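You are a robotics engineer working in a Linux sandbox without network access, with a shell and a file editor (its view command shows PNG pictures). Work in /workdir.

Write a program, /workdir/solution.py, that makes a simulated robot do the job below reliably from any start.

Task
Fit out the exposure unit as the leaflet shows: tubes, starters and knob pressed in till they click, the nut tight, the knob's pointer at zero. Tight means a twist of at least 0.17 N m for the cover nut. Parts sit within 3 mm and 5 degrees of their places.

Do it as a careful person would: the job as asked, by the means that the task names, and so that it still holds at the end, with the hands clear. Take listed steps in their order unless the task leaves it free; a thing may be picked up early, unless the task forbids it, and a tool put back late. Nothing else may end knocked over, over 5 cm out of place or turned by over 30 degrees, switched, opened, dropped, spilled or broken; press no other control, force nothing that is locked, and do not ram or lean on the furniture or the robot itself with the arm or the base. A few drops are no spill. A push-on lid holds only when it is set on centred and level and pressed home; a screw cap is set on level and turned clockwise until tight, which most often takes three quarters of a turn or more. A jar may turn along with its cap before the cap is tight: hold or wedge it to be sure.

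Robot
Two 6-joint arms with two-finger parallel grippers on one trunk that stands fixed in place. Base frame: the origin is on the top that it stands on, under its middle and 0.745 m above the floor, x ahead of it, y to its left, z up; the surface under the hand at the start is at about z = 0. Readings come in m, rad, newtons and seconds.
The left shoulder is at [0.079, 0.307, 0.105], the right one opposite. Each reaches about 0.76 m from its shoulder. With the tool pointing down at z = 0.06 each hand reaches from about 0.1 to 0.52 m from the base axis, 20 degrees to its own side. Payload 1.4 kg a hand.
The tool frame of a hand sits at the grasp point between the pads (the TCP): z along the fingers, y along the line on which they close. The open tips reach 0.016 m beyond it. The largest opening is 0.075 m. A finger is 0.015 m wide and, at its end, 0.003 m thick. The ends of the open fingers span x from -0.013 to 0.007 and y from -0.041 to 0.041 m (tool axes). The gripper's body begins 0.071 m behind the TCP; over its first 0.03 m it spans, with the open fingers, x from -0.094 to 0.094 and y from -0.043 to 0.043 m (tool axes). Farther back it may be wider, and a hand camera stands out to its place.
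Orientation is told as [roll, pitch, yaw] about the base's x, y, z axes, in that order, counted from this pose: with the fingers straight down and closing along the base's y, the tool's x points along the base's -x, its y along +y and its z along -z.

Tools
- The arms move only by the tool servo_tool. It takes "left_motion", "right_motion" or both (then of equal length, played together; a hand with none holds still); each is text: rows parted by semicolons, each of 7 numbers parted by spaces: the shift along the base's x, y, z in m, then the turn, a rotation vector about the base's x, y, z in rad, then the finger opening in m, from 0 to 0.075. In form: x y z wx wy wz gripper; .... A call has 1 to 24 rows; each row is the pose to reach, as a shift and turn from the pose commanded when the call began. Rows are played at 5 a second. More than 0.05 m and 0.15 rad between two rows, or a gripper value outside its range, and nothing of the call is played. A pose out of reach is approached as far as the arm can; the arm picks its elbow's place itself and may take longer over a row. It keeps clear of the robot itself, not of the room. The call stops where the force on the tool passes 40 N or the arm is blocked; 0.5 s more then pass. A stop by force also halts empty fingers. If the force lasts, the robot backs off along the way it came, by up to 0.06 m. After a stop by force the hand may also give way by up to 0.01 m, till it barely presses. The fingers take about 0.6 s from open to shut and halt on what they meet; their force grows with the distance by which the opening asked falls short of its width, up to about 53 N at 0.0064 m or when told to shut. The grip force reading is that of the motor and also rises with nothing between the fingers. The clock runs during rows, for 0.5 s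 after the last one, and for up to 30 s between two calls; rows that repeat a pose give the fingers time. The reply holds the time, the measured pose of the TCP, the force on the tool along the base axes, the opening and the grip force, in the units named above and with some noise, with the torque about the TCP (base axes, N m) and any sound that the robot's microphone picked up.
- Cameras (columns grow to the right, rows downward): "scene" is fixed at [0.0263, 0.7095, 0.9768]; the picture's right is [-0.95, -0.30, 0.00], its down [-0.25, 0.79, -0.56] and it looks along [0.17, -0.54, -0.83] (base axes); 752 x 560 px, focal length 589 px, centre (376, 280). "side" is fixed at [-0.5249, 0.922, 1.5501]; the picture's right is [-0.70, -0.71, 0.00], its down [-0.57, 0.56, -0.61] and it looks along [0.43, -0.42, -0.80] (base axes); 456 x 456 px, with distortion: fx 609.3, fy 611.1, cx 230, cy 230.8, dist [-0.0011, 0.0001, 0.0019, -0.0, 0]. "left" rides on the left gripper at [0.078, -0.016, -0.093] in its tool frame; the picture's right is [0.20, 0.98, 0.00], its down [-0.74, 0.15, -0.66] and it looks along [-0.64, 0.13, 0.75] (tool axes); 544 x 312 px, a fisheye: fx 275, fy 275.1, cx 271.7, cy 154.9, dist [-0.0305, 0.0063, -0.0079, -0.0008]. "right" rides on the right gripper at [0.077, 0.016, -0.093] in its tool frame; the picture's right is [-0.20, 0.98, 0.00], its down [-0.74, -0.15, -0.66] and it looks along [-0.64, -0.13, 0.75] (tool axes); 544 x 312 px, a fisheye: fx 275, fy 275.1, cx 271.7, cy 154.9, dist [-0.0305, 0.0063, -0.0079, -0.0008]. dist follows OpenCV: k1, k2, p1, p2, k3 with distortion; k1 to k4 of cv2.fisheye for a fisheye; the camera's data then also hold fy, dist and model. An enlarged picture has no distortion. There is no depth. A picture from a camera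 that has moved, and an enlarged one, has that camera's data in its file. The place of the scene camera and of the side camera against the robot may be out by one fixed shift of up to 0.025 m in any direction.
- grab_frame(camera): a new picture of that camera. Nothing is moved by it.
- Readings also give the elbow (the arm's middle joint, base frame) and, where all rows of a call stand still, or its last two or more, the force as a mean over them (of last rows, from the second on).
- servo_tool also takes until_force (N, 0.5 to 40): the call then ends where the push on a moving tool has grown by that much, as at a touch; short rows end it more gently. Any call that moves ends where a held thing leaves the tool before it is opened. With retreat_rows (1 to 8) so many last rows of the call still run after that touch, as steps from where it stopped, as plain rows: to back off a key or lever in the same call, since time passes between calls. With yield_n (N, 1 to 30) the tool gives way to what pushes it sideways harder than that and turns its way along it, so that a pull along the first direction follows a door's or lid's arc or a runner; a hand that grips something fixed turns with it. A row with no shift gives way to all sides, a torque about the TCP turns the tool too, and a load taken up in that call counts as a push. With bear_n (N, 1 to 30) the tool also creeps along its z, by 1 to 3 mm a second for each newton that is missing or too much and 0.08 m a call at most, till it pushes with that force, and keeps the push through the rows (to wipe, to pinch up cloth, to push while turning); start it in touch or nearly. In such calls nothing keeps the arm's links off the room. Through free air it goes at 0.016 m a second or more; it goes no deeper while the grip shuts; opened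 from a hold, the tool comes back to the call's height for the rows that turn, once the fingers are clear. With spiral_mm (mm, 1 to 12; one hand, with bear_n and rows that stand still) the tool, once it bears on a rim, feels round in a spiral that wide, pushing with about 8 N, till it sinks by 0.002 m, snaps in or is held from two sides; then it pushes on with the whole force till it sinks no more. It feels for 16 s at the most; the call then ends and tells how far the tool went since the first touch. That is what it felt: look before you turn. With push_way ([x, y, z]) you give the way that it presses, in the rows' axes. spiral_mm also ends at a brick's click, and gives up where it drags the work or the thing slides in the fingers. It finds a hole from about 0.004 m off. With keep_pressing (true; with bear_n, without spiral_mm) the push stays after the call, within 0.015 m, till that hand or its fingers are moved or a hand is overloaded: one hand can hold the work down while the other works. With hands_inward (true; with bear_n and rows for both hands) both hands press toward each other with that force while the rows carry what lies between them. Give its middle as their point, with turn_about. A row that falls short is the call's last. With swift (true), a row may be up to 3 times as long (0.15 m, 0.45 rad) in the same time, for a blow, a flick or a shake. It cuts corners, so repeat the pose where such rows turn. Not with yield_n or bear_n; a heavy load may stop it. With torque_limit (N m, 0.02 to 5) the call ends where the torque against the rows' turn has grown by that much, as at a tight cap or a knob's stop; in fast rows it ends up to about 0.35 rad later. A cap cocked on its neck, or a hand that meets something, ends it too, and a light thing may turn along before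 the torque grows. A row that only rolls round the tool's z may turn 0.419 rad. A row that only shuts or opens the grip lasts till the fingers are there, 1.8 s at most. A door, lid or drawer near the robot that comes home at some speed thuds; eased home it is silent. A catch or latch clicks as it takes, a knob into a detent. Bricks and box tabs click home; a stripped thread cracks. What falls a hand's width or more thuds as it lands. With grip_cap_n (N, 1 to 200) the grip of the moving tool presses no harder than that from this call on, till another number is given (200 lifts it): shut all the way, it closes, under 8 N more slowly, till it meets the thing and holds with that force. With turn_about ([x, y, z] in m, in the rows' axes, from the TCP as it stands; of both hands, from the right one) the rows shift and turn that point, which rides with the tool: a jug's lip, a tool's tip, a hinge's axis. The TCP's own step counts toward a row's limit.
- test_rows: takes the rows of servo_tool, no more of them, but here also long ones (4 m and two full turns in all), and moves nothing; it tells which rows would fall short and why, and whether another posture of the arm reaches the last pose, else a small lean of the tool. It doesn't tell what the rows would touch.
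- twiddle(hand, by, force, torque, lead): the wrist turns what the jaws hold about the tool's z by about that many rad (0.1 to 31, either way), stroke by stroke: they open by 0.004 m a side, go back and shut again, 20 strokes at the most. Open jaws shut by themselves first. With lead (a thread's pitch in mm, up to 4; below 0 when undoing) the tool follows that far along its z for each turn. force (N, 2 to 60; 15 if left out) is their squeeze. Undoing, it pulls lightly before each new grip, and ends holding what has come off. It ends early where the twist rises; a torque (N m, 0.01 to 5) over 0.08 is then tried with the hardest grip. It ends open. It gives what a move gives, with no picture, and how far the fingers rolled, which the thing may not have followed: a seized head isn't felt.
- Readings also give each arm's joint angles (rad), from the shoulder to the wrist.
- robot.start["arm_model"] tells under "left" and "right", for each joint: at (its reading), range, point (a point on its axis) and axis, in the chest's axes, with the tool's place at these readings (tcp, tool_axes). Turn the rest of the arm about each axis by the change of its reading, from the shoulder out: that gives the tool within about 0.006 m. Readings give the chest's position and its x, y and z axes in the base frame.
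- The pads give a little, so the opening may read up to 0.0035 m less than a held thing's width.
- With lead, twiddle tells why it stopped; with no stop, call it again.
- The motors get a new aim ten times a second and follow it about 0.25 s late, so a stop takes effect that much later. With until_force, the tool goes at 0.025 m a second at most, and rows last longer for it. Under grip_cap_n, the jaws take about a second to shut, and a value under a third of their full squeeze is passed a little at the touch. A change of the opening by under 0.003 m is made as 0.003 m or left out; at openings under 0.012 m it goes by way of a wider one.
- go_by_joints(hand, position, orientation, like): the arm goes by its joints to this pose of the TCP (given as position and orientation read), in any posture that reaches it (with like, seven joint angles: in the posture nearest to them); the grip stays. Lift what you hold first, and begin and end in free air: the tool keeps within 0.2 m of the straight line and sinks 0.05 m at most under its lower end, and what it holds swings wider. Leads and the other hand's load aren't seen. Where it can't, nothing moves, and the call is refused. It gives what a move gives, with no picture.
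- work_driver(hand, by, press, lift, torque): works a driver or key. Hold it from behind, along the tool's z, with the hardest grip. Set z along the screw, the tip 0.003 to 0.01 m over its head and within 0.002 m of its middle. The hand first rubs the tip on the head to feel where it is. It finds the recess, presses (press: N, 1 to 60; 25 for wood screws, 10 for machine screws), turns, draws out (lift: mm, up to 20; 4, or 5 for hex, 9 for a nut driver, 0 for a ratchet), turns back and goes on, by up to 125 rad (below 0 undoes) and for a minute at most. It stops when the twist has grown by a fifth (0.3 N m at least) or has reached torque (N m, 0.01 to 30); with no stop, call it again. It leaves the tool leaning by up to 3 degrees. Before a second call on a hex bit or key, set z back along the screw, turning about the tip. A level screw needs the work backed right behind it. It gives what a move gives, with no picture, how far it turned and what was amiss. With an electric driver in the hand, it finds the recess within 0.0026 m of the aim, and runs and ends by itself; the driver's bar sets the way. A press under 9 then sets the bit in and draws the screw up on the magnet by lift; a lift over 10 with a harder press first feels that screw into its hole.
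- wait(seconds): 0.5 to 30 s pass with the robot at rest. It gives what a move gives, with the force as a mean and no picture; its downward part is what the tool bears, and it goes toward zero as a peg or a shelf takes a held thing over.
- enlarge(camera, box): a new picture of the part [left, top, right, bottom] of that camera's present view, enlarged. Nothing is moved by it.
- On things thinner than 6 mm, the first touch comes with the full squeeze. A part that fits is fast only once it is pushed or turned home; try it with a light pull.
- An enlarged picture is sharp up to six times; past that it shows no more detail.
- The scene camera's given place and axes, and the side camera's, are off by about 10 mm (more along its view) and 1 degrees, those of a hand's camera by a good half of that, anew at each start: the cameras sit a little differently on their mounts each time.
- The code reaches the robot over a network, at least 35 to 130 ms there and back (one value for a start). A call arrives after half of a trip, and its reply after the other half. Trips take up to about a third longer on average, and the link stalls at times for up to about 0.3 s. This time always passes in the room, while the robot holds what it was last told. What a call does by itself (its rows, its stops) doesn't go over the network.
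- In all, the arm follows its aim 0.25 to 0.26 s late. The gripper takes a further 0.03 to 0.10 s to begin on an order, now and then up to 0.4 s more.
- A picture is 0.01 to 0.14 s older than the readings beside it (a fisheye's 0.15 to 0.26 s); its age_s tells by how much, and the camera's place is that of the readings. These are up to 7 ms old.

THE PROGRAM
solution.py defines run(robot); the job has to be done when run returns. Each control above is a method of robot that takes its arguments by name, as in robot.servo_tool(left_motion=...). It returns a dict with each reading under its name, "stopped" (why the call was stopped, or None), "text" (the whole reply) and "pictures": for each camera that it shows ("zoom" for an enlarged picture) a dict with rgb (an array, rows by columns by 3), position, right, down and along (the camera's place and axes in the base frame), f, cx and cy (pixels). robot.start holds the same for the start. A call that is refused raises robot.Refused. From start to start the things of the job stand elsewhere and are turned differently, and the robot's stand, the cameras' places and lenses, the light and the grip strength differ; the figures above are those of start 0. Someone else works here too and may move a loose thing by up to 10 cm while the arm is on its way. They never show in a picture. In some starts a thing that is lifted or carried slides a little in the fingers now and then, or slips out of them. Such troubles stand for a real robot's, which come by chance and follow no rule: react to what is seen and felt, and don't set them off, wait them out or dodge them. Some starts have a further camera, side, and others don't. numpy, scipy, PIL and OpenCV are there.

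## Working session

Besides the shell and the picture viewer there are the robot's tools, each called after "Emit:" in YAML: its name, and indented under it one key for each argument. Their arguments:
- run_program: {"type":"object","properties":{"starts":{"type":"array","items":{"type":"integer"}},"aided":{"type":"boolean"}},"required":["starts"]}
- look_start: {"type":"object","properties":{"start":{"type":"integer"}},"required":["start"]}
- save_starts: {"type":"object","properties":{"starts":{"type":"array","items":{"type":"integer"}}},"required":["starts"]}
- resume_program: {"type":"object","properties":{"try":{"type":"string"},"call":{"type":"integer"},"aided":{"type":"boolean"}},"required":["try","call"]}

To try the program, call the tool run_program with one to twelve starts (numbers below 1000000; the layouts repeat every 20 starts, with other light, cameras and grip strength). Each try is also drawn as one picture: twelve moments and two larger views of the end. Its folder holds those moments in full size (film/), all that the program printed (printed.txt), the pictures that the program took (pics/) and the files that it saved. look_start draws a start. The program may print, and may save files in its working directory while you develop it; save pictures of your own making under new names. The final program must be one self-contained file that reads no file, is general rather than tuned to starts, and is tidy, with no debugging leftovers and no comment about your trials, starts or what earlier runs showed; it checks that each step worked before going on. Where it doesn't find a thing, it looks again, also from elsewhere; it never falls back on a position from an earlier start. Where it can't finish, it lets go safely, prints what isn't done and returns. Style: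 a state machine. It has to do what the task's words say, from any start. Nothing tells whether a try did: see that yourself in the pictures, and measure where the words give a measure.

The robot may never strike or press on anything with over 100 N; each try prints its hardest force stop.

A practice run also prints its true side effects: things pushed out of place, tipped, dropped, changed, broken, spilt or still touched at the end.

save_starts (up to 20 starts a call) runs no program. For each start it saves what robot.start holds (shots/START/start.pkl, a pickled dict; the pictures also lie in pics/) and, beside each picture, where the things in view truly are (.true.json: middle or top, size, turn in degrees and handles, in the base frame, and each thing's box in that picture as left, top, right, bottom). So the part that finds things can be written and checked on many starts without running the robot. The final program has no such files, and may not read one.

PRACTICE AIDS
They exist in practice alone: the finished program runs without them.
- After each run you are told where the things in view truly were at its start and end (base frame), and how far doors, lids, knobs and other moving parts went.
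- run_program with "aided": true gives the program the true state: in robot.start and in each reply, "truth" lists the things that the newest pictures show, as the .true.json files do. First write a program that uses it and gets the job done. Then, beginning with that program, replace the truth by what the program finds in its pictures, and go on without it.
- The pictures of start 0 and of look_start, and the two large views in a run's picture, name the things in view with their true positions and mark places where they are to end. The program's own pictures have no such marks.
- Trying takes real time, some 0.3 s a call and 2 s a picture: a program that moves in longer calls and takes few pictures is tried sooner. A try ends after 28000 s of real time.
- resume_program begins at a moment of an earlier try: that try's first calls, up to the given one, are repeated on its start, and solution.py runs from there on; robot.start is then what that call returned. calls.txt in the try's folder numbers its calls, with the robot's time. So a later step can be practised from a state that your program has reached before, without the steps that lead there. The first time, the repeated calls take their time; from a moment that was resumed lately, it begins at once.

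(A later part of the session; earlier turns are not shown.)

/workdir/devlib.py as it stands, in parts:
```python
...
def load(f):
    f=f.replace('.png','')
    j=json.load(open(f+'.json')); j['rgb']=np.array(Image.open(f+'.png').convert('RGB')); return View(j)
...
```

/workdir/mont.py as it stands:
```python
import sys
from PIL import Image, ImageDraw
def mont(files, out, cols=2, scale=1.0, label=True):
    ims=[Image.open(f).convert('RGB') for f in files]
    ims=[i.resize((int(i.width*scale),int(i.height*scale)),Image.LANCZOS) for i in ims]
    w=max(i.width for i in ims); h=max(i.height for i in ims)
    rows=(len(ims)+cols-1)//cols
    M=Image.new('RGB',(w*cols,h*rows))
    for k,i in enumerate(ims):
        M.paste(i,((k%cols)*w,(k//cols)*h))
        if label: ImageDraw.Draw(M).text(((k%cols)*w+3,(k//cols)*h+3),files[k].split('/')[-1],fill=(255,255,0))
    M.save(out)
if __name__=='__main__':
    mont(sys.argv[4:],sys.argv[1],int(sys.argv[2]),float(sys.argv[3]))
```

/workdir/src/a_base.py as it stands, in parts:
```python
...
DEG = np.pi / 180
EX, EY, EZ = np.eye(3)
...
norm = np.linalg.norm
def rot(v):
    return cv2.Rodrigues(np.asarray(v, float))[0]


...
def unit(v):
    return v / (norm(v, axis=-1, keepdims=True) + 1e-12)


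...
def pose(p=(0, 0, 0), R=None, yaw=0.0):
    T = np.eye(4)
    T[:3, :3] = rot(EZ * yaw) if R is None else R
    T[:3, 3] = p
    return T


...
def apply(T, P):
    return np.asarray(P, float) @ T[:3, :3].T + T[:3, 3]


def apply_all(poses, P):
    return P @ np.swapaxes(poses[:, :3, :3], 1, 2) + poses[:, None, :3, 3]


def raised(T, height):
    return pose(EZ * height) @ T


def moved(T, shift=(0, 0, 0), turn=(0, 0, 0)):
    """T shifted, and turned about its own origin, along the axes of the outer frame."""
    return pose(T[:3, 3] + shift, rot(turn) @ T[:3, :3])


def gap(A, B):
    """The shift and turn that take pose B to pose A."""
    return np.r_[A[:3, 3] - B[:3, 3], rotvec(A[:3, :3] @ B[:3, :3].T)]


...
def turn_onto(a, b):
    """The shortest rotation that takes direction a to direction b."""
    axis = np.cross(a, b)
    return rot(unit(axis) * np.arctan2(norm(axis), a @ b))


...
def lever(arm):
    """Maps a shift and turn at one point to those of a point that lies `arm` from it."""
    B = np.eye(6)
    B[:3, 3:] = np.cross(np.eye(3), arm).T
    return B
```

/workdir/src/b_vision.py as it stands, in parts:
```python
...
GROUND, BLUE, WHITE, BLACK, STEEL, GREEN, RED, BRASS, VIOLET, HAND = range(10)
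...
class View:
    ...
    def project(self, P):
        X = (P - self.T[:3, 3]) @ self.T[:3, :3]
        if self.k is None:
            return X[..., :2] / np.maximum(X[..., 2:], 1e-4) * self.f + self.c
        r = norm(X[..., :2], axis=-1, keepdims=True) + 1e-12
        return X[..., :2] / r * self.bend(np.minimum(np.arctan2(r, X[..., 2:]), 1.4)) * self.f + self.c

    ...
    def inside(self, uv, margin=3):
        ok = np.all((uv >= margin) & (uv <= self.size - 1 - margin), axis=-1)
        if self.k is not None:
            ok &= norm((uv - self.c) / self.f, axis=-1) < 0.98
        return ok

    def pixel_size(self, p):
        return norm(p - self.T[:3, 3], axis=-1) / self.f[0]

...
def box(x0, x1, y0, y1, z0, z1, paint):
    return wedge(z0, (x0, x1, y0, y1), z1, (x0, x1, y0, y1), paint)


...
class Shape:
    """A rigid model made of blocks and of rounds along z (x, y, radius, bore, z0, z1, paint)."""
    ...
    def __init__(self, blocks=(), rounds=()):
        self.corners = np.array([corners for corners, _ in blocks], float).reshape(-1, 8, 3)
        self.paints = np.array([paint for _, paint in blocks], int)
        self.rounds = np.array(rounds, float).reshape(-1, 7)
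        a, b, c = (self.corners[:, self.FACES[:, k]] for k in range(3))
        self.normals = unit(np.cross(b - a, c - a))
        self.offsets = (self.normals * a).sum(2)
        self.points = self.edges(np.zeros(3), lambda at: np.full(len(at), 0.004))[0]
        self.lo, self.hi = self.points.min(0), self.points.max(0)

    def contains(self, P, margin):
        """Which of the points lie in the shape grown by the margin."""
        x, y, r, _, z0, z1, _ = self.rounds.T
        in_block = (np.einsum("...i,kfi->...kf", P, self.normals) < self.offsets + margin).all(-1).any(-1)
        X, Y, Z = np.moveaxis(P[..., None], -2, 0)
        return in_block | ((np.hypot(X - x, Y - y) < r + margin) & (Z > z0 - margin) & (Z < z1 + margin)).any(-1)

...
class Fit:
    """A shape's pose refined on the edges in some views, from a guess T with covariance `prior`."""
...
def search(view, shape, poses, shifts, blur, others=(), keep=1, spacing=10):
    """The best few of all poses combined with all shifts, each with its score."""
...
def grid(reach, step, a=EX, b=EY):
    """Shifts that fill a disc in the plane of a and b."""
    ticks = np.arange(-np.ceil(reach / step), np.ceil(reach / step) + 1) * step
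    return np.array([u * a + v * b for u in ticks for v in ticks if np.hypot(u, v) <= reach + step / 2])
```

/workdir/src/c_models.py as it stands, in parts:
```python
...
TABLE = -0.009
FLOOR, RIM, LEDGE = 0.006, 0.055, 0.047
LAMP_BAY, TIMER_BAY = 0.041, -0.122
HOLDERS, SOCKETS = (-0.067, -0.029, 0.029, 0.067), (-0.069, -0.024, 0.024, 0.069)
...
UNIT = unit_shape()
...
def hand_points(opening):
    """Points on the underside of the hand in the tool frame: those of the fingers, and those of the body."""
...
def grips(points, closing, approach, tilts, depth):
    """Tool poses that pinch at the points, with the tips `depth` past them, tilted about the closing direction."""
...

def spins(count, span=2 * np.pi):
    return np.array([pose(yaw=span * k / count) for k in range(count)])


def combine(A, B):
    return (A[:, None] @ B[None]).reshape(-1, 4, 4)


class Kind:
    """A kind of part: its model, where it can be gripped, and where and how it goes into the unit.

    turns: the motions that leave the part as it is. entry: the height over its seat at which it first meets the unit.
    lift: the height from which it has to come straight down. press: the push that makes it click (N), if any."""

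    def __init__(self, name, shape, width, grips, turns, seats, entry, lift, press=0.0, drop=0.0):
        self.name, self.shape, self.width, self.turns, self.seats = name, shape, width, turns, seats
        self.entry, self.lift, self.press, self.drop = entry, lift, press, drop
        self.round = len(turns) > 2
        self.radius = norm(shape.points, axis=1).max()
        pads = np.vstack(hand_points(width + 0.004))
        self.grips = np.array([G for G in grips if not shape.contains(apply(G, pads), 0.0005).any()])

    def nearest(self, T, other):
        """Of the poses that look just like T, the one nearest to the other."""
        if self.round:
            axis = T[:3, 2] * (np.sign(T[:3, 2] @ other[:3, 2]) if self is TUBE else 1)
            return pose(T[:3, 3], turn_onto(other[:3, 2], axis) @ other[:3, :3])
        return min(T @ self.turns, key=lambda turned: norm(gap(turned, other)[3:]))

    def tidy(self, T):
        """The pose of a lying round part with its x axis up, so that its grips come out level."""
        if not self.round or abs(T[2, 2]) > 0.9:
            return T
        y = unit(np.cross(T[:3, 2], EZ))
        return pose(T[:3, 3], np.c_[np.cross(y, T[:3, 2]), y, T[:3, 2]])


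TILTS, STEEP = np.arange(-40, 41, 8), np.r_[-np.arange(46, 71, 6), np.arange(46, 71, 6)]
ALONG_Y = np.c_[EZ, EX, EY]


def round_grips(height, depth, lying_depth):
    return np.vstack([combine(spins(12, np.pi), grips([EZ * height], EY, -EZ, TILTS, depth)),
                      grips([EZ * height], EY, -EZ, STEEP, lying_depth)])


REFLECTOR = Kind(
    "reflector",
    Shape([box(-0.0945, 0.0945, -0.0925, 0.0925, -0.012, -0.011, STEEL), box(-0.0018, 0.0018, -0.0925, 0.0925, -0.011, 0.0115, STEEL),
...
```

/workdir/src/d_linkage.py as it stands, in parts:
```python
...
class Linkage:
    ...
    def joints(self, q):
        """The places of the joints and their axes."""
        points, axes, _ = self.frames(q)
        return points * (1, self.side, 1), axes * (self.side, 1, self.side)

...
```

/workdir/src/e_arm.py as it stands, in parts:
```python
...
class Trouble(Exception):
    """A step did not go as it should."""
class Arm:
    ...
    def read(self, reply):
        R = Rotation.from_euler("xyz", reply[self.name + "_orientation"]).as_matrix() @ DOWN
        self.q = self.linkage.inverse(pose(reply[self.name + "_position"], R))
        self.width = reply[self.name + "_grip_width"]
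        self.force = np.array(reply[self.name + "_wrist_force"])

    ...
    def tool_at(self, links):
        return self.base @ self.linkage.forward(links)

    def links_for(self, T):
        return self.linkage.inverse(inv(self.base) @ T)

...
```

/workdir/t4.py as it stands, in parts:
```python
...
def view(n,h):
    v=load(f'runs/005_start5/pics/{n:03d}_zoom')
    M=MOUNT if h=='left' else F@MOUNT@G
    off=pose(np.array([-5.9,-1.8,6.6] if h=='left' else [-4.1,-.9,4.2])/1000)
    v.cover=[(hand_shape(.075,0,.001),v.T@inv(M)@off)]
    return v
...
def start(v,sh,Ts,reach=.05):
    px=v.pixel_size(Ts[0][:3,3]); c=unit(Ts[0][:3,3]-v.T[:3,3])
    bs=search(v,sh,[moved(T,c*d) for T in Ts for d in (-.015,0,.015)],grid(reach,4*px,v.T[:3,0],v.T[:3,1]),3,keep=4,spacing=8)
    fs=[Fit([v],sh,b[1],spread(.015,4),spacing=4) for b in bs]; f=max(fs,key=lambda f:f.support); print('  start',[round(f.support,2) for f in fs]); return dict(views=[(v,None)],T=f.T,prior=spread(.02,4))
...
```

```bash
cd /workdir && python3 - <<'E'
import re
p='src/b_vision.py'; s=open(p).read()
s=s.replace("""        self.lo, self.hi = self.points.min(0), self.points.max(0)
""","""        self.lo, self.hi = self.points.min(0), self.points.max(0)
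        ring = spins(12)[:, :3, 0]
        self.pieces = [*self.corners, *[np.vstack([(x, y, z) + r * ring for z in zs]) for x, y, r, _, *zs, _ in self.rounds]]
""")
s+='''

def locate(view, shape, T, cov, others=(), tries=14):
    """The best fit of a shape that is expected at T with covariance cov; it searches first if the doubt is wide."""
    P = apply(T, shape.points)
    shown = P[view.inside(view.project(P))]
    middle = (shown if len(shown) else P).mean(0)
    pixel, arm = view.pixel_size(middle), lever(middle - T[:3, 3])[:3]
    across = view.T[:3, :2].T @ arm
    doubt = np.sqrt(np.linalg.eigvalsh(across @ cov @ across.T).max()) / pixel
    if doubt < 6:
        return Fit([view], shape, T, cov, others, widths=(max(doubt, 3), 3, 1.5, 1))
    steps = np.random.default_rng(1).multivariate_normal(np.zeros(6), cov, tries) * (np.arange(tries) > 0)[:, None]
    steps -= steps @ across.T @ np.linalg.solve(across @ cov @ across.T, across @ cov)
    blur = float(np.clip(np.rint(doubt / 8), 2, 6))
    shifts = grid(2.8 * doubt * pixel, 1.5 * blur * pixel, *view.T[:3, :2].T)
    found = search(view, shape, [moved(T, step[:3], step[3:]) for step in steps], shifts, blur, others, keep=3)
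    fits = [Fit([view], shape, start, cov, others, widths=(8, 5, 3, 1.5, 1), centre=T) for _, start in found or [(0, T)]]
    return max(fits, key=lambda fit: fit.support)
'''
s=s.replace("\n\n\n\n\ndef locate","\n\n\ndef locate").replace("\n\n\n\ndef locate","\n\n\ndef locate")
open(p,'w').write(s)
p='src/c_models.py'; s=open(p).read()
s=s.replace('''def spins(count, span=2 * np.pi):
    return np.array([pose(yaw=span * k / count) for k in range(count)])


def combine(A, B):
    return (A[:, None] @ B[None]).reshape(-1, 4, 4)


''','')
open(p,'w').write(s)
p='src/a_base.py'; s=open(p).read()
s=s.replace('''def gap(A, B):''','''def spins(count):
    return np.array([pose(yaw=2 * np.pi * k / count) for k in range(count)])


def combine(A, B):
    return (A[:, None] @ B[None]).reshape(-1, 4, 4)


def gap(A, B):''')
open(p,'w').write(s)
E
python3 - <<'E'
p='/workdir/src/c_models.py'; s=open(p).read()
i=s.index('class Kind:')
s=s[:i]+'''class Kind:
    """A kind of part: its model, where it can be gripped, and where and how it goes into the unit.

    turns: the motions that leave the part as it is. entry: the height over its seat at which it first meets the unit.
    lift: the height from which it has to come straight down. press: the push that makes it click (N), if any."""

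    def __init__(self, name, shape, grips, turns, seats, entry, lift, press=0.0, lean=50):
        self.name, self.shape, self.turns, self.seats = name, shape, turns, seats
        self.entry, self.lift, self.press, self.lean = entry, lift, press, lean * DEG
        self.round = len(turns) > 2
        self.radius = norm(shape.points, axis=1).max()
        free = [(G, width) for width, poses in grips for G in poses
                if not shape.contains(apply(G, np.vstack(hand_points(width + 0.004))), 0.0005).any()]
        self.grips, self.widths = (np.array(column) for column in zip(*free))

    def nearest(self, T, other):
        """Of the poses that look just like T, the one nearest to the other."""
        if self.round:
            return pose(T[:3, 3], turn_onto(other[:3, 2], T[:3, 2]) @ other[:3, :3])
        return min(T @ self.turns, key=lambda turned: norm(gap(turned, other)[3:]))

    def tidy(self, T):
        """The pose of a round part with its x axis upward, so that its grips come out level."""
        if not self.round or abs(T[2, 2]) > 0.999:
            return T
        y = unit(np.cross(T[:3, 2], EZ))
        return pose(T[:3, 3], np.c_[np.cross(y, T[:3, 2]), y, T[:3, 2]])

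    def resting(self, R, x, y, level):
        """The pose with this attitude in which the part just touches the level."""
        return pose((x, y, level - (self.shape.points @ R[2]).min()), R)


TILTS, STEEP = np.arange(-40, 41, 8), np.r_[-np.arange(46, 181, 7), np.arange(46, 181, 7)]
ALONG_Y, LYING = np.c_[EZ, EX, EY], np.c_[EZ, -EY, EX]


def round_grips(height):
    return np.vstack([grips([EZ * height], EY, -EZ, TILTS, 0.007), grips([EZ * height], EY, -EZ, STEEP, 0.005)])


REFLECTOR = Kind(
    "reflector",
    Shape([box(-0.0945, 0.0945, -0.0925, 0.0925, -0.012, -0.011, STEEL), box(-0.0018, 0.0018, -0.0925, 0.0925, -0.011, 0.0115, STEEL),
           *[box(s * 0.093, s * 0.0945, -0.0925, 0.0925, -0.011, -0.0003, STEEL) for s in (-1, 1)]]),
    [(0.0036, grips([(0, y, 0.003) for y in (-0.04, -0.02, 0, 0.02, 0.04)], EX, -EZ, TILTS, 0.009))], spins(2),
    [pose((0, LAMP_BAY, FLOOR + 0.012))], entry=RIM - FLOOR, lift=0.06)
TUBE = Kind(
    "tube",
    Shape(rounds=[(0, 0, 0.0077, 0, -0.098, 0.098, VIOLET), (0, 0, 0.0077, 0, -0.106, -0.098, STEEL), (0, 0, 0.0077, 0, 0.098, 0.106, STEEL)]),
    [(0.015, grips([EZ * z for z in (-0.05, 0, 0.05)], EY, -EX, TILTS, 0.007))],
    np.array([pose(R=rot(EX * flip) @ rot(EZ * roll)) for flip in (0, np.pi) for roll in (0, -0.15, 0.15)]),
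    [pose((x, LAMP_BAY, 0.027), ALONG_Y) for x in HOLDERS], entry=0.0125, lift=0.04, press=20)
STARTER = Kind(
    "starter",
    Shape(rounds=[(0, 0, 0.0107, 0, -0.0175, 0.0034, WHITE), (0, 0, 0.0107, 0, 0.0034, 0.0105, GREEN), (0, 0, 0.0107, 0, 0.0105, 0.0175, WHITE)]),
    [(0.021, round_grips(0.01)), (0.035, grips([EZ * 0], EZ, -EX, TILTS, 0.004))], spins(24),
    [pose((x, TIMER_BAY, 0.0255)) for x in SOCKETS], entry=0.008, lift=0.045, press=20)
COVER = Kind(
    "timer cover",
    Shape([box(-0.095, 0.095, -0.038, 0.038, -0.013, -0.005, BLACK), box(0.03, 0.08, -0.0043, 0.0043, -0.005, 0.013, BLACK)],
          [(-0.056, 0, 0.0027, 0, -0.005, 0.005, STEEL), (0, 0, 0.0033, 0, -0.005, -0.0049, STEEL)]),
    [(0.0086, grips([(x, 0, 0.005) for x in (0.038, 0.05)], EY, -EZ, TILTS, 0.007))], spins(1),
    [pose((0, TIMER_BAY, LEDGE + 0.013))], entry=0.019, lift=0.03)
NUT = Kind(
    "nut",
    Shape(rounds=[(0, 0, 0.012, 0.0033, -0.003, 0.0082, BRASS), (0, 0, 0.0075, 0.0033, -0.0082, -0.003, BRASS)]),
    [(0.024, round_grips(0.003)), (0.0164, grips([EZ * 0], EZ, -EX, TILTS, 0.004))], spins(24),
    [pose((0, TIMER_BAY, RIM + 0.0082))], entry=0.011, lift=0.022, lean=1)
KNOB = Kind(
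    "knob",
    Shape([box(0.002, 0.0135, -0.0014, 0.0014, 0.0087, 0.009, WHITE)], [(0, 0, 0.015, 0, -0.009, 0.0087, RED)]),
    [(0.03, combine(spins(24), grips([EZ * 0.002], EY, -EZ, TILTS, 0.006)[:len(TILTS)]))], spins(1),
    [pose((-0.056, TIMER_BAY, RIM + 0.009))], entry=0.01, lift=0.025, press=20)
PANE = Kind(
    "pane",
    Shape([box(s * 0.083, s * 0.095, -0.119, 0.119, -0.009, 0.0087, BLACK) for s in (-1, 1)]
          + [box(-0.083, 0.083, s * 0.107, s * 0.119, -0.009, 0.0087, BLACK) for s in (-1, 1)]),
    [(0.012, combine(spins(2), np.vstack([grips([(0.089, y, 0.003) for y in (-0.03, 0, 0.03)], EX, -EZ, TILTS, 0.006),
                                          grips([(x, 0.113, 0.003) for x in (-0.03, 0, 0.03)], EY, -EZ, TILTS, 0.006)])))],
    spins(2), [pose((0, LAMP_BAY, LEDGE + 0.009))], entry=0.008, lift=0.025)
KINDS = (REFLECTOR, TUBE, STARTER, COVER, NUT, KNOB, PANE)

BOARD_EDGES = (-0.195, 0.375, -0.47, 0.47)
BOARD = Shape([box(*BOARD_EDGES, TABLE, 0, GROUND)])
LEAFLET = Shape([box(0.17 + h / 2, 0.37, -0.215, 0.215, 0, h + 0.055, HAND) for h in (0, 0.055, 0.11, 0.165, 0.22)])
WALLS = Shape([box(0.39, 0.5, -0.9, 1, 0, 1, HAND), box(-0.7, 0.5, -0.9, -0.68, 0, 1, HAND)])
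TUBE_REST = Shape([box(-0.18, -0.04, 0.255, 0.395, 0, 0.018, HAND)])
STAND = Shape([box(0.02, 0.1, y - 0.1, y + 0.1, 0, 0.022, HAND) for y in (-0.3, 0.3)],
              [(0, 0, 0.05, 0, 0, 0.3, HAND), *[(0.06, y, 0.055, 0, 0, 0.16, HAND) for y in (-0.3, 0.3)]])
'''
open(p,'w').write(s)
E
cat > /workdir/src/f_plan.py <<'E'
# ---------------------------------------------------------------- planning

SPARE = 0.012


class Terrain:
    """Height maps of all that stands on the table, grown sideways by several margins."""

    CELL, CORNER, SIZE = 0.002, np.array([-0.7, -0.9]), (600, 950)
    MARGINS = (0.002, 0.004, 0.008, 0.014, 0.024, 0.05)

    def __init__(self, pieces):
        top, self.maps, reached = np.full(self.SIZE, TABLE, np.float32), {}, 0
        for P in sorted(pieces, key=lambda P: P[:, 2].max()):
            corners = np.rint((P[:, :2] - self.CORNER) / self.CELL).astype(np.int32)
            cv2.fillConvexPoly(top, cv2.convexHull(corners[:, ::-1].copy()), float(P[:, 2].max()))
        for margin in (0, *self.MARGINS):
            ticks = np.arange(-round((margin - reached) / self.CELL), round((margin - reached) / self.CELL) + 1)
            top = cv2.dilate(top, (np.hypot(*np.meshgrid(ticks, ticks)) <= ticks[-1] + 0.45).astype(np.uint8))
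            self.maps[margin], reached = top.ravel(), margin

    def cells(self, P):
        i, j = np.moveaxis(np.rint((P[..., :2] - self.CORNER) / self.CELL).astype(int), -1, 0)
        return np.clip(i, 0, self.SIZE[0] - 1) * self.SIZE[1] + np.clip(j, 0, self.SIZE[1] - 1)

    def headroom(self, P, margins):
        """For each margin, the least height of the points over the map grown by it."""
        cells = self.cells(P)
        return np.array([(P[..., 2] - self.maps[margin][cells]).min(-1) for margin in margins])

    def clearance(self, P):
        """About how near the points come to anything, up to the widest margin."""
        return np.minimum(self.headroom(P, self.MARGINS).T, self.MARGINS).max(-1)


def arm_points(arm, links):
    """Points along the middle of the forearm and the wrist."""
    places = apply(arm.base, arm.linkage.joints(links)[0])
    return np.concatenate([np.linspace(places[..., k, :], places[..., k + 1, :], 5, axis=-2) for k in (2, 3)], -2)


def rate(arm, terrain, tools, opening, lift):
    """What it costs to work at each of the tool poses: infinite where it is out of reach or blocked."""
    links = arm.links_for(tools)
    room = np.minimum(arm.room(links), arm.room(arm.links_for(raised(tools, lift))))
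    cost = np.where(room > 0.05, 3 * np.exp(-np.abs(room) / 0.12) + 1.2 * (1 + tools[:, 2, 2]), np.inf)
    usable, (fingers, body) = np.flatnonzero(np.isfinite(cost)), hand_points(opening)
    for k in np.array_split(usable, 1 + len(usable) // 3000):
        cost[k] += np.interp(terrain.clearance(apply_all(tools[k], body)), (0.004, 0.008, 0.014, 0.024), (4, 1.5, 0.5, 0), left=np.inf)
        cost[k] += np.where(terrain.clearance(arm_points(arm, links[k])) < 0.05, np.inf, 0)
        k = k[np.isfinite(cost[k])]
        blocked = terrain.headroom(apply_all(tools[k], fingers), (0, 0.002, 0.004, 0.008)) < 0.001
        cost[k] += np.where(blocked[0], np.inf, (4, 1, 0.3) @ blocked[1:])
    return cost


def rate_grips(arm, terrain, kind, sites, lift):
    """The cost of each grip (columns) at each of the part's poses (rows)."""
    cost = np.zeros((len(sites), len(kind.grips)))
    for width in np.unique(kind.widths):
        chosen = kind.widths == width
        cost[:, chosen] = rate(arm, terrain, combine(sites, kind.grips[chosen]), width + SPARE, lift).reshape(len(sites), -1)
    return cost


def rest_sites(terrain, kind, count):
    """Poses in which the part can be put down on free, level ground, and what it costs to let go of it in each."""
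    rng, sites, costs = np.random.default_rng(2), [], []
    attitudes = [(np.eye(3), 0.0)]
    if kind.round:
        attitudes = [(LYING, 0.0)] + [(rot(EY * lean * DEG), (lean / 12) ** 2) * (kind is not TUBE) for lean in (0, 7, 14, 20)]
    for x, y, yaw in rng.uniform((-0.3, -0.5, 0), (0.25, 0.45, 2 * np.pi), (6 * count, 3)):
        R, cost = attitudes[rng.integers(len(attitudes))]
        around = terrain.maps[0][terrain.cells(np.array([x, y]) + 0.025 * spins(8)[:, :2, 0])]
        T = kind.resting(rot(EZ * yaw) @ R, x, y, around[0])
        if np.ptp(around) == 0 and around[0] <= 0:
            crowded = terrain.headroom(apply(T, kind.shape.points), (0.008, 0.014, 0.024)) < -0.001
            if not crowded[0]:
                sites.append(T)
                costs.append(cost + 0.5 * crowded.sum())
    return np.array(sites[:count]).reshape(-1, 4, 4), np.array(costs[:count])


class Move:
    """One pick and one place: which arm takes the part with which grip, and where it puts it."""

    REGRASP = 5.0

    def __init__(self, arms, terrains, kind, T, seats):
        """Plans the first move of the cheapest way from the pose T to one of the seats."""
        starts, goals = T @ kind.turns, combine(np.array(seats), kind.turns)
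        leaning = np.arccos(np.clip(-(goals[0] @ kind.grips)[:, 2, 2], -1, 1)) > kind.lean
        off_centre = 12 * norm(kind.grips[:, :3, 3] * (1, 1, kind is TUBE), axis=1) * (kind.radius > 0.05)

        def costs(sites, lift):
            return np.stack([rate_grips(arm, terrain, kind, sites, lift) for arm, terrain in zip(arms, terrains)], 1)

        taking = costs(starts, 0.05) + off_centre
        sites, putting = goals, costs(goals, kind.lift) + np.where(leaning, np.inf, 0)
        if (taking.min(0) + putting.min(0)).min() > self.REGRASP + 1:
            rests, release = rest_sites(terrains[0], kind, 300000 // len(kind.grips))
            there = costs(rests, 0.05)
            for _ in range(2):
                onward = (there + putting.min(0)).min((1, 2)) + release + self.REGRASP
                putting = np.vstack([putting[:len(goals)], there + onward[:, None, None]])
            sites = np.vstack([goals, rests])
        total = taking.min(0) + putting.min(0)
        a, g = np.unravel_index(total.argmin(), total.shape)
        self.cost, self.arm, self.width, site = total[a, g], arms[a], kind.widths[g], putting[:, a, g].argmin()
        if not np.isfinite(self.cost):
            raise Trouble(f"no way was found to grip the {kind.name}")
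        self.start, self.grip, self.end = starts[taking[:, a, g].argmin()], kind.grips[g], sites[site]
        self.seat = seats[site // len(kind.turns)] if site < len(goals) else None


def lifted(arm, links, height):
    """The joint angles with the tool that much higher, leaning outward as far as the arm needs."""
    T, across = raised(arm.tool_at(links), height), arm.linkage.joints(links)[1][1] @ arm.base[:3, :3].T
    options = arm.links_for(np.array([moved(T, turn=-lean * DEG * across) for lean in (0, 8, 16, 24, 32, 40)]))
    return options[np.argmax(arm.room(options) > 0.05)]


def route(arm, terrain, goal):
    """The joint angles by way of which the arm gets to the goal with the hand and its load clear of everything."""
    cloud = np.vstack(hand_points(arm.width)) if arm.held is None else np.vstack(
        [*hand_points(arm.width), apply(arm.grip, arm.held.kind.shape.points)])

    def clearance(a, b):
        links = np.linspace(a, b, 2 + int(np.abs(b - a).sum() / 0.04))
        P = apply_all(arm.tool_at(links), cloud)
        return np.minimum(terrain.clearance(P), terrain.clearance(arm_points(arm, links)) - 0.026)

    heights, here, ways = (0, 0.02, 0.04, 0.07, 0.1, 0.14), arm.links, []
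    for up, down in itertools.product(heights, heights):
        a, b = lifted(arm, here, up), lifted(arm, goal, down)
        if min(arm.room(a) if up else 0, arm.room(b) if down else 0) >= 0:
            way = [a] * (up > 0) + [b] * (down > 0) + [goal]
            rise, fall = clearance(here, a), clearance(b, goal)
            worst = min(clearance(a, b).min(), rise.min() - min(rise[0], 0.024) + 0.024, fall.min() - min(fall[-1], 0.024) + 0.024)
            ways.append((up + down + 0.03 * len(way) + 30 * (0.024 - worst), worst, way))
    _, worst, way = min(ways, key=lambda entry: entry[0])
    if worst < 0.006:
        raise Trouble(f"the {arm.name} arm has no free way")
    return way
E
cat > /workdir/tp.py <<'E'
exec(open('/workdir/devlib.py').read())
class Fake:
    def __init__(s,n): s.start=pickle.load(open(f'/workdir/shots/{n}/start.pkl','rb'))
NAMES={'reflector':REFLECTOR,'ultraviolet tube':TUBE,'lamp starter':STARTER,'timer cover':COVER,'cover nut':NUT,'timer knob':KNOB,'framed pane':PANE}
def truth_parts(things):
    U=np.array([t for t in things if t['name']=='exposure unit'][0]['centre'])*(1,1,0)+(0,0,0.009)
    out=[]
    for t in things:
        k=NAMES.get(t['name'])
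        if not k: continue
        c=np.array(t['centre'])-U; y=np.radians(t['yaw'])
        if k is TUBE: R=rot(EZ*y)@LYING
        elif k in (STARTER,NUT) and t['tilt']>45: R=rot(EZ*(y-np.pi/2))@LYING
        else: R=rot(EZ*(y+np.pi/2))
        out.append([k,pose(c,R)])
    return U,out
if __name__=='__main__':
  for n in map(int,sys.argv[1:]):
    U,parts=truth_parts(json.load(open(f'/workdir/shots/{n}/pics/000_scene.true.json'))['things'])
    rb=Fake(n); arms=[Arm(rb,'left'),Arm(rb,'right')]
    for a in arms: a.base=pose(-U)
    print('start',n,U)
    for kind in KINDS:
        seats=list(kind.seats)
        for part in [p for p in parts if p[0] is kind]:
            for step in range(4):
                t0=time.time()
                bodies=[(UNIT,pose()),(BOARD,pose()),(LEAFLET,pose()),(WALLS,pose()),(TUBE_REST,pose()),(STAND,pose(-U))]+[(p[0].shape,p[1]) for p in parts if p is not part]
                ter=Terrain([apply(T,P) for sh,T in bodies for P in sh.pieces])
                try: m=Move(arms,[ter,ter],kind,kind.tidy(part[1]),seats)
                except Trouble as e: print('   !!',e,part[1][:3,3]); break
                tl=lambda T: np.degrees(np.arccos(np.clip(-(T@m.grip)[2,2],-1,1)))
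                print('  %-11s %-5s cost %.1f from %s tilt %.0f to %s tilt %.0f lean %.0f grip %s w %.3f %s %.1fs'%(kind.name,m.arm.name,m.cost,np.round(m.start[:3,3]*1000),tl(m.start),np.round(m.end[:3,3]*1000),tl(m.end),np.degrees(np.arccos(np.clip(m.end[2,2],-1,1))),np.round(m.grip[:3,3]*1000),m.width,'SEAT' if m.seat is not None else '',time.time()-t0))
                part[1]=m.end
                if m.seat is not None:
                    seats=[s for s in seats if s is not m.seat]; break
                if kind.round and m.end[2,2]>0.9: part[1]=kind.resting(np.eye(3),*m.end[:2,3],0 if (m.end[0,3]>-0.195 and abs(m.end[1,3])<0.47) else TABLE)
E
cd /workdir && python3 tp.py 0 3
```

```text
start 0 [0.33  0.1   0.009]
  reflector   right cost 2.0 from [ 142. -400.   12.] tilt 16 to [ 0. 41. 18.] tilt 16 lean 0 grip [ 0. 42. 10.] w 0.004 SEAT 0.1sTraceback (most recent call last):
  File "/workdir/tp.py", line 30, in <module>
    try: m=Move(arms,[ter,ter],kind,kind.tidy(part[1]),seats)
           ~~~~^^^^^^^^^^^^^^^^^^^^^^^^^^^^^^^^^^^^^^^^^^^^^^
  File "/workdir/src/f_plan.py", line 101, in __init__
    rests, release = rest_sites(terrains[0], kind, 300000 // len(kind.grips))
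                     ~~~~~~~~~~^^^^^^^^^^^^^^^^^^^^^^^^^^^^^^^^^^^^^^^^^^^^^^
  File "/workdir/src/f_plan.py", line 73, in rest_sites
    R, cost = attitudes[rng.integers(len(attitudes))]
    ^^^^^^^
ValueError: not enough values to unpack (expected 2, got 0)
```

```bash
cd /workdir && python3 - <<'E'
p='/workdir/src/f_plan.py'; s=open(p).read()
s=s.replace("""    attitudes = [(np.eye(3), 0.0)]
    if kind.round:
        attitudes = [(LYING, 0.0)] + [(rot(EY * lean * DEG), (lean / 12) ** 2) * (kind is not TUBE) for lean in (0, 7, 14, 20)]
""","""    attitudes = [(LYING if kind is TUBE else np.eye(3), 0.0)]
    if kind in (STARTER, NUT):
        attitudes += [(LYING, 0.0), *[(rot(EY * lean * DEG), (lean / 12) ** 2) for lean in (7, 14, 20)]]
""")
open(p,'w').write(s)
E
python3 tp.py 0 3
```

```text
start 0 [0.33  0.1   0.009]
  reflector   right cost 2.0 from [ 142. -400.   12.] tilt 16 to [ 0. 41. 18.] tilt 16 lean 0 grip [ 0. 42. 10.] w 0.004 SEAT 0.1s
   !! no way was found to grip the tube [-0.164  0.325  0.019]
   !! no way was found to grip the tube [-0.128  0.325  0.019]
   !! no way was found to grip the tube [-0.092  0.325  0.019]
   !! no way was found to grip the tube [-0.056  0.325  0.019]
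  starter     right cost 6.9 from [ -41. -308.   11.] tilt 2 to [  56. -430.   11.] tilt 2 lean 90 grip [11.  0. 10.] w 0.021  11.4s
  starter     right cost 1.7 from [  56. -430.   11.] tilt 44 to [ -24. -122.   26.] tilt 46 lean 0 grip [-8.  0. 18.] w 0.021 SEAT 0.3s
  starter     right cost 0.2 from [ -85. -329.   18.] tilt 16 to [  24. -122.   26.] tilt 16 lean 0 grip [-2.  0. 19.] w 0.021 SEAT 0.3s
  starter     right cost 7.2 from [ -82. -368.   11.] tilt 37 to [-122. -224.   19.] tilt 46 lean 7 grip [-9.  0. 17.] w 0.021  9.9s
  starter     right cost 0.2 from [-122. -224.   18.] tilt 16 to [ -69. -122.   26.] tilt 16 lean 0 grip [-2.  0. 19.] w 0.021 SEAT 0.1s
  starter     right cost 6.9 from [ -97. -461.   11.] tilt 30 to [-122. -224.   19.] tilt 53 lean 7 grip [-10.   0.  16.] w 0.021  9.4s
  starter     right cost 0.6 from [-122. -224.   18.] tilt 16 to [  69. -122.   26.] tilt 16 lean 0 grip [-2.  0. 19.] w 0.021 SEAT 0.1s
  timer cover right cost 0.8 from [  60. -217.   13.] tilt 16 to [   0. -122.   60.] tilt 16 lean 0 grip [36.  0. 14.] w 0.009 SEAT 0.1s
  nut         right cost 0.7 from [-153. -323.    8.] tilt 0 to [   0. -122.   63.] tilt 0 lean 0 grip [ 0.  0. 12.] w 0.024 SEAT 0.1s
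  knob        right cost 0.5 from [-132. -388.    9.] tilt 8 to [ -56. -122.   64.] tilt 8 lean 0 grip [-1.  0. 12.] w 0.030 SEAT 0.1s
  pane        left  cost 7.0 from [176. 364.   9.] tilt 24 to [ 0. 41. 56.] tilt 24 lean 0 grip [-34. 113.  12.] w 0.012 SEAT 6.6s
start 3 [0.38  0.25  0.009]
  reflector   left  cost 2.5 from [  70. -405.   12.] tilt 32 to [ 0. 41. 18.] tilt 32 lean 0 grip [ 0. 44.  9.] w 0.004 SEAT 0.1s
   !! no way was found to grip the tube [-0.164  0.325  0.019]
   !! no way was found to grip the tube [-0.128  0.325  0.019]
   !! no way was found to grip the tube [-0.092  0.325  0.019]
   !! no way was found to grip the tube [-0.056  0.325  0.019]
  starter     right cost 7.8 from [-106. -202.   11.] tilt 19 to [  -2. -409.   11.] tilt 19 lean 90 grip [10.  0.  6.] w 0.021  12.3s
  starter     right cost 2.2 from [  -2. -409.   11.] tilt 44 to [ -24. -122.   26.] tilt 46 lean 0 grip [ 8.  0. 18.] w 0.021 SEAT 0.3s
  starter     left  cost 0.2 from [ -85. -329.   18.] tilt 16 to [ -69. -122.   26.] tilt 16 lean 0 grip [-2.  0. 19.] w 0.021 SEAT 0.3s
  starter     left  cost 0.2 from [ -85. -383.   18.] tilt 24 to [  24. -122.   26.] tilt 24 lean 0 grip [-4.  0. 18.] w 0.021 SEAT 0.2s
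  starter     right cost 7.6 from [ -95. -446.   11.] tilt 30 to [-122. -224.   19.] tilt 53 lean 7 grip [-10.   0.  16.] w 0.021  13.2s
  starter     left  cost 0.5 from [-122. -224.   18.] tilt 16 to [  69. -122.   26.] tilt 16 lean 0 grip [-2.  0. 19.] w 0.021 SEAT 0.2s
  timer cover left  cost 1.2 from [  60. -217.   13.] tilt 24 to [   0. -122.   60.] tilt 24 lean 0 grip [34.  0. 13.] w 0.009 SEAT 0.1s
  nut         right cost 13.7 from [-211. -289.    2.] tilt 5 to [-145. -250.   12.] tilt 5 lean 90 grip [11.  0.  2.] w 0.024  14.2s
  nut         left  cost 7.1 from [-145. -250.   12.] tilt 50 to [-132. -220.    8.] tilt 40 lean 0 grip [ 6.  0. 10.] w 0.024  12.6s
  nut         left  cost 0.5 from [-132. -220.    8.] tilt 0 to [   0. -122.   63.] tilt 0 lean 0 grip [ 0.  0. 12.] w 0.024 SEAT 0.2s
  knob        left  cost 0.3 from [-140. -416.    9.] tilt 24 to [ -56. -122.   64.] tilt 24 lean 0 grip [-4.  0. 11.] w 0.030 SEAT 0.1s
  pane        left  cost 12.2 from [123. 396.   9.] tilt 24 to [-152. -345.    9.] tilt 24 lean 0 grip [-89.  26.  12.] w 0.012  11.4s
  pane        left  cost 6.9 from [-152. -345.    9.] tilt 16 to [ 0. 41. 56.] tilt 16 lean 0 grip [ -3. 113.  13.] w 0.012 SEAT 10.9s
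```

```bash
cd /workdir && ls runs/004_start0/pics runs/005_start5/pics runs/006_start16/pics runs/002_start2/pics | grep png | tr '\n' ' '; grep -n "pane\|PANE" t4.py | head
```

```text
000_left.png 000_right.png 000_scene.png 000_side.png 002_scene.png 003_zoom.png 004_zoom.png 005_zoom.png 006_zoom.png 007_zoom.png 008_zoom.png 009_zoom.png 010_zoom.png 011_zoom.png 000_left.png 000_right.png 000_scene.png 000_side.png 003_zoom.png 006_zoom.png 008_zoom.png 010_zoom.png 013_zoom.png 015_zoom.png 017_zoom.png 020_zoom.png 022_zoom.png 025_zoom.png 027_zoom.png 029_zoom.png 032_zoom.png 034_zoom.png 036_zoom.png 039_zoom.png 042_left.png 045_zoom.png 047_zoom.png 049_zoom.png 052_zoom.png 054_zoom.png 056_zoom.png 059_zoom.png 061_zoom.png 063_zoom.png 066_zoom.png 000_left.png 000_right.png 000_scene.png 000_side.png 003_zoom.png 005_zoom.png 008_zoom.png 011_zoom.png 014_zoom.png 016_zoom.png 018_zoom.png 021_zoom.png 023_zoom.png 025_zoom.png 028_zoom.png 031_zoom.png 034_zoom.png 036_zoom.png 039_zoom.png 045_zoom.png 046_zoom.png 050_zoom.png 051_zoom.png 000_left.png 000_right.png 000_scene.png 000_side.png 006_zoom.png 012_zoom.png 014_zoom.png 20:def pane(p,a=None):
42:p0=dict(X=.095,w=.012,h=.018);c,y=th('framed pane')
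43:do(pane,p0,{k:.002 for k in p0},[start(view(n,'left'),pane(p0),yaws(c,y+np.pi/2)) for n in (31,)])
```

```bash
cd /workdir && python3 mont.py pics/m.png 3 0.8 runs/004_start0/pics/0{25,28,31,34,36,39}_zoom.png
```

```text
Traceback (most recent call last):
  File "/workdir/mont.py", line 14, in <module>
    mont(sys.argv[4:],sys.argv[1],int(sys.argv[2]),float(sys.argv[3]))
    ~~~~^^^^^^^^^^^^^^^^^^^^^^^^^^^^^^^^^^^^^^^^^^^^^^^^^^^^^^^^^^^^^^
  File "/workdir/mont.py", line 4, in mont
    ims=[Image.open(f).convert('RGB') for f in files]
         ~~~~~~~~~~^^^
FileNotFoundError: [Errno 2] No such file or directory: 'runs/004_start0/pics/028_zoom.png'
```

View /workdir/pics/m.png

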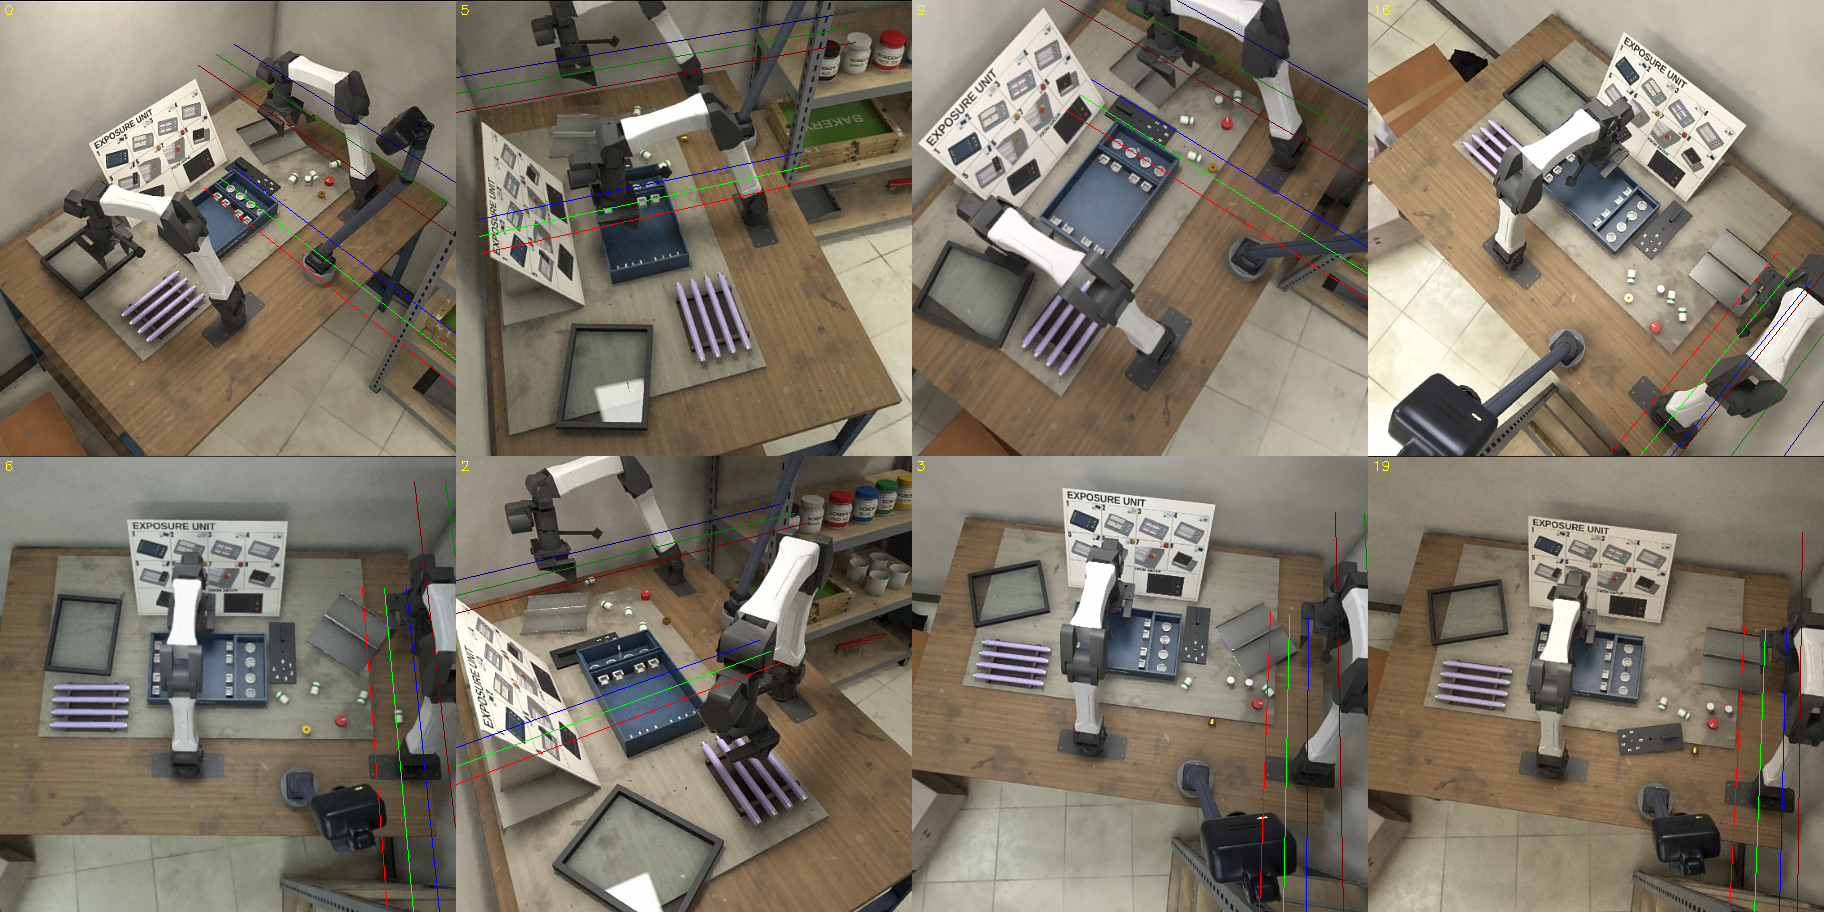

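```bash
cd /workdir && python3 mont.py pics/m.png 3 0.9 runs/005_start5/pics/0{23,25,28,31,34,36}_zoom.png
```

```text
(no output)
```

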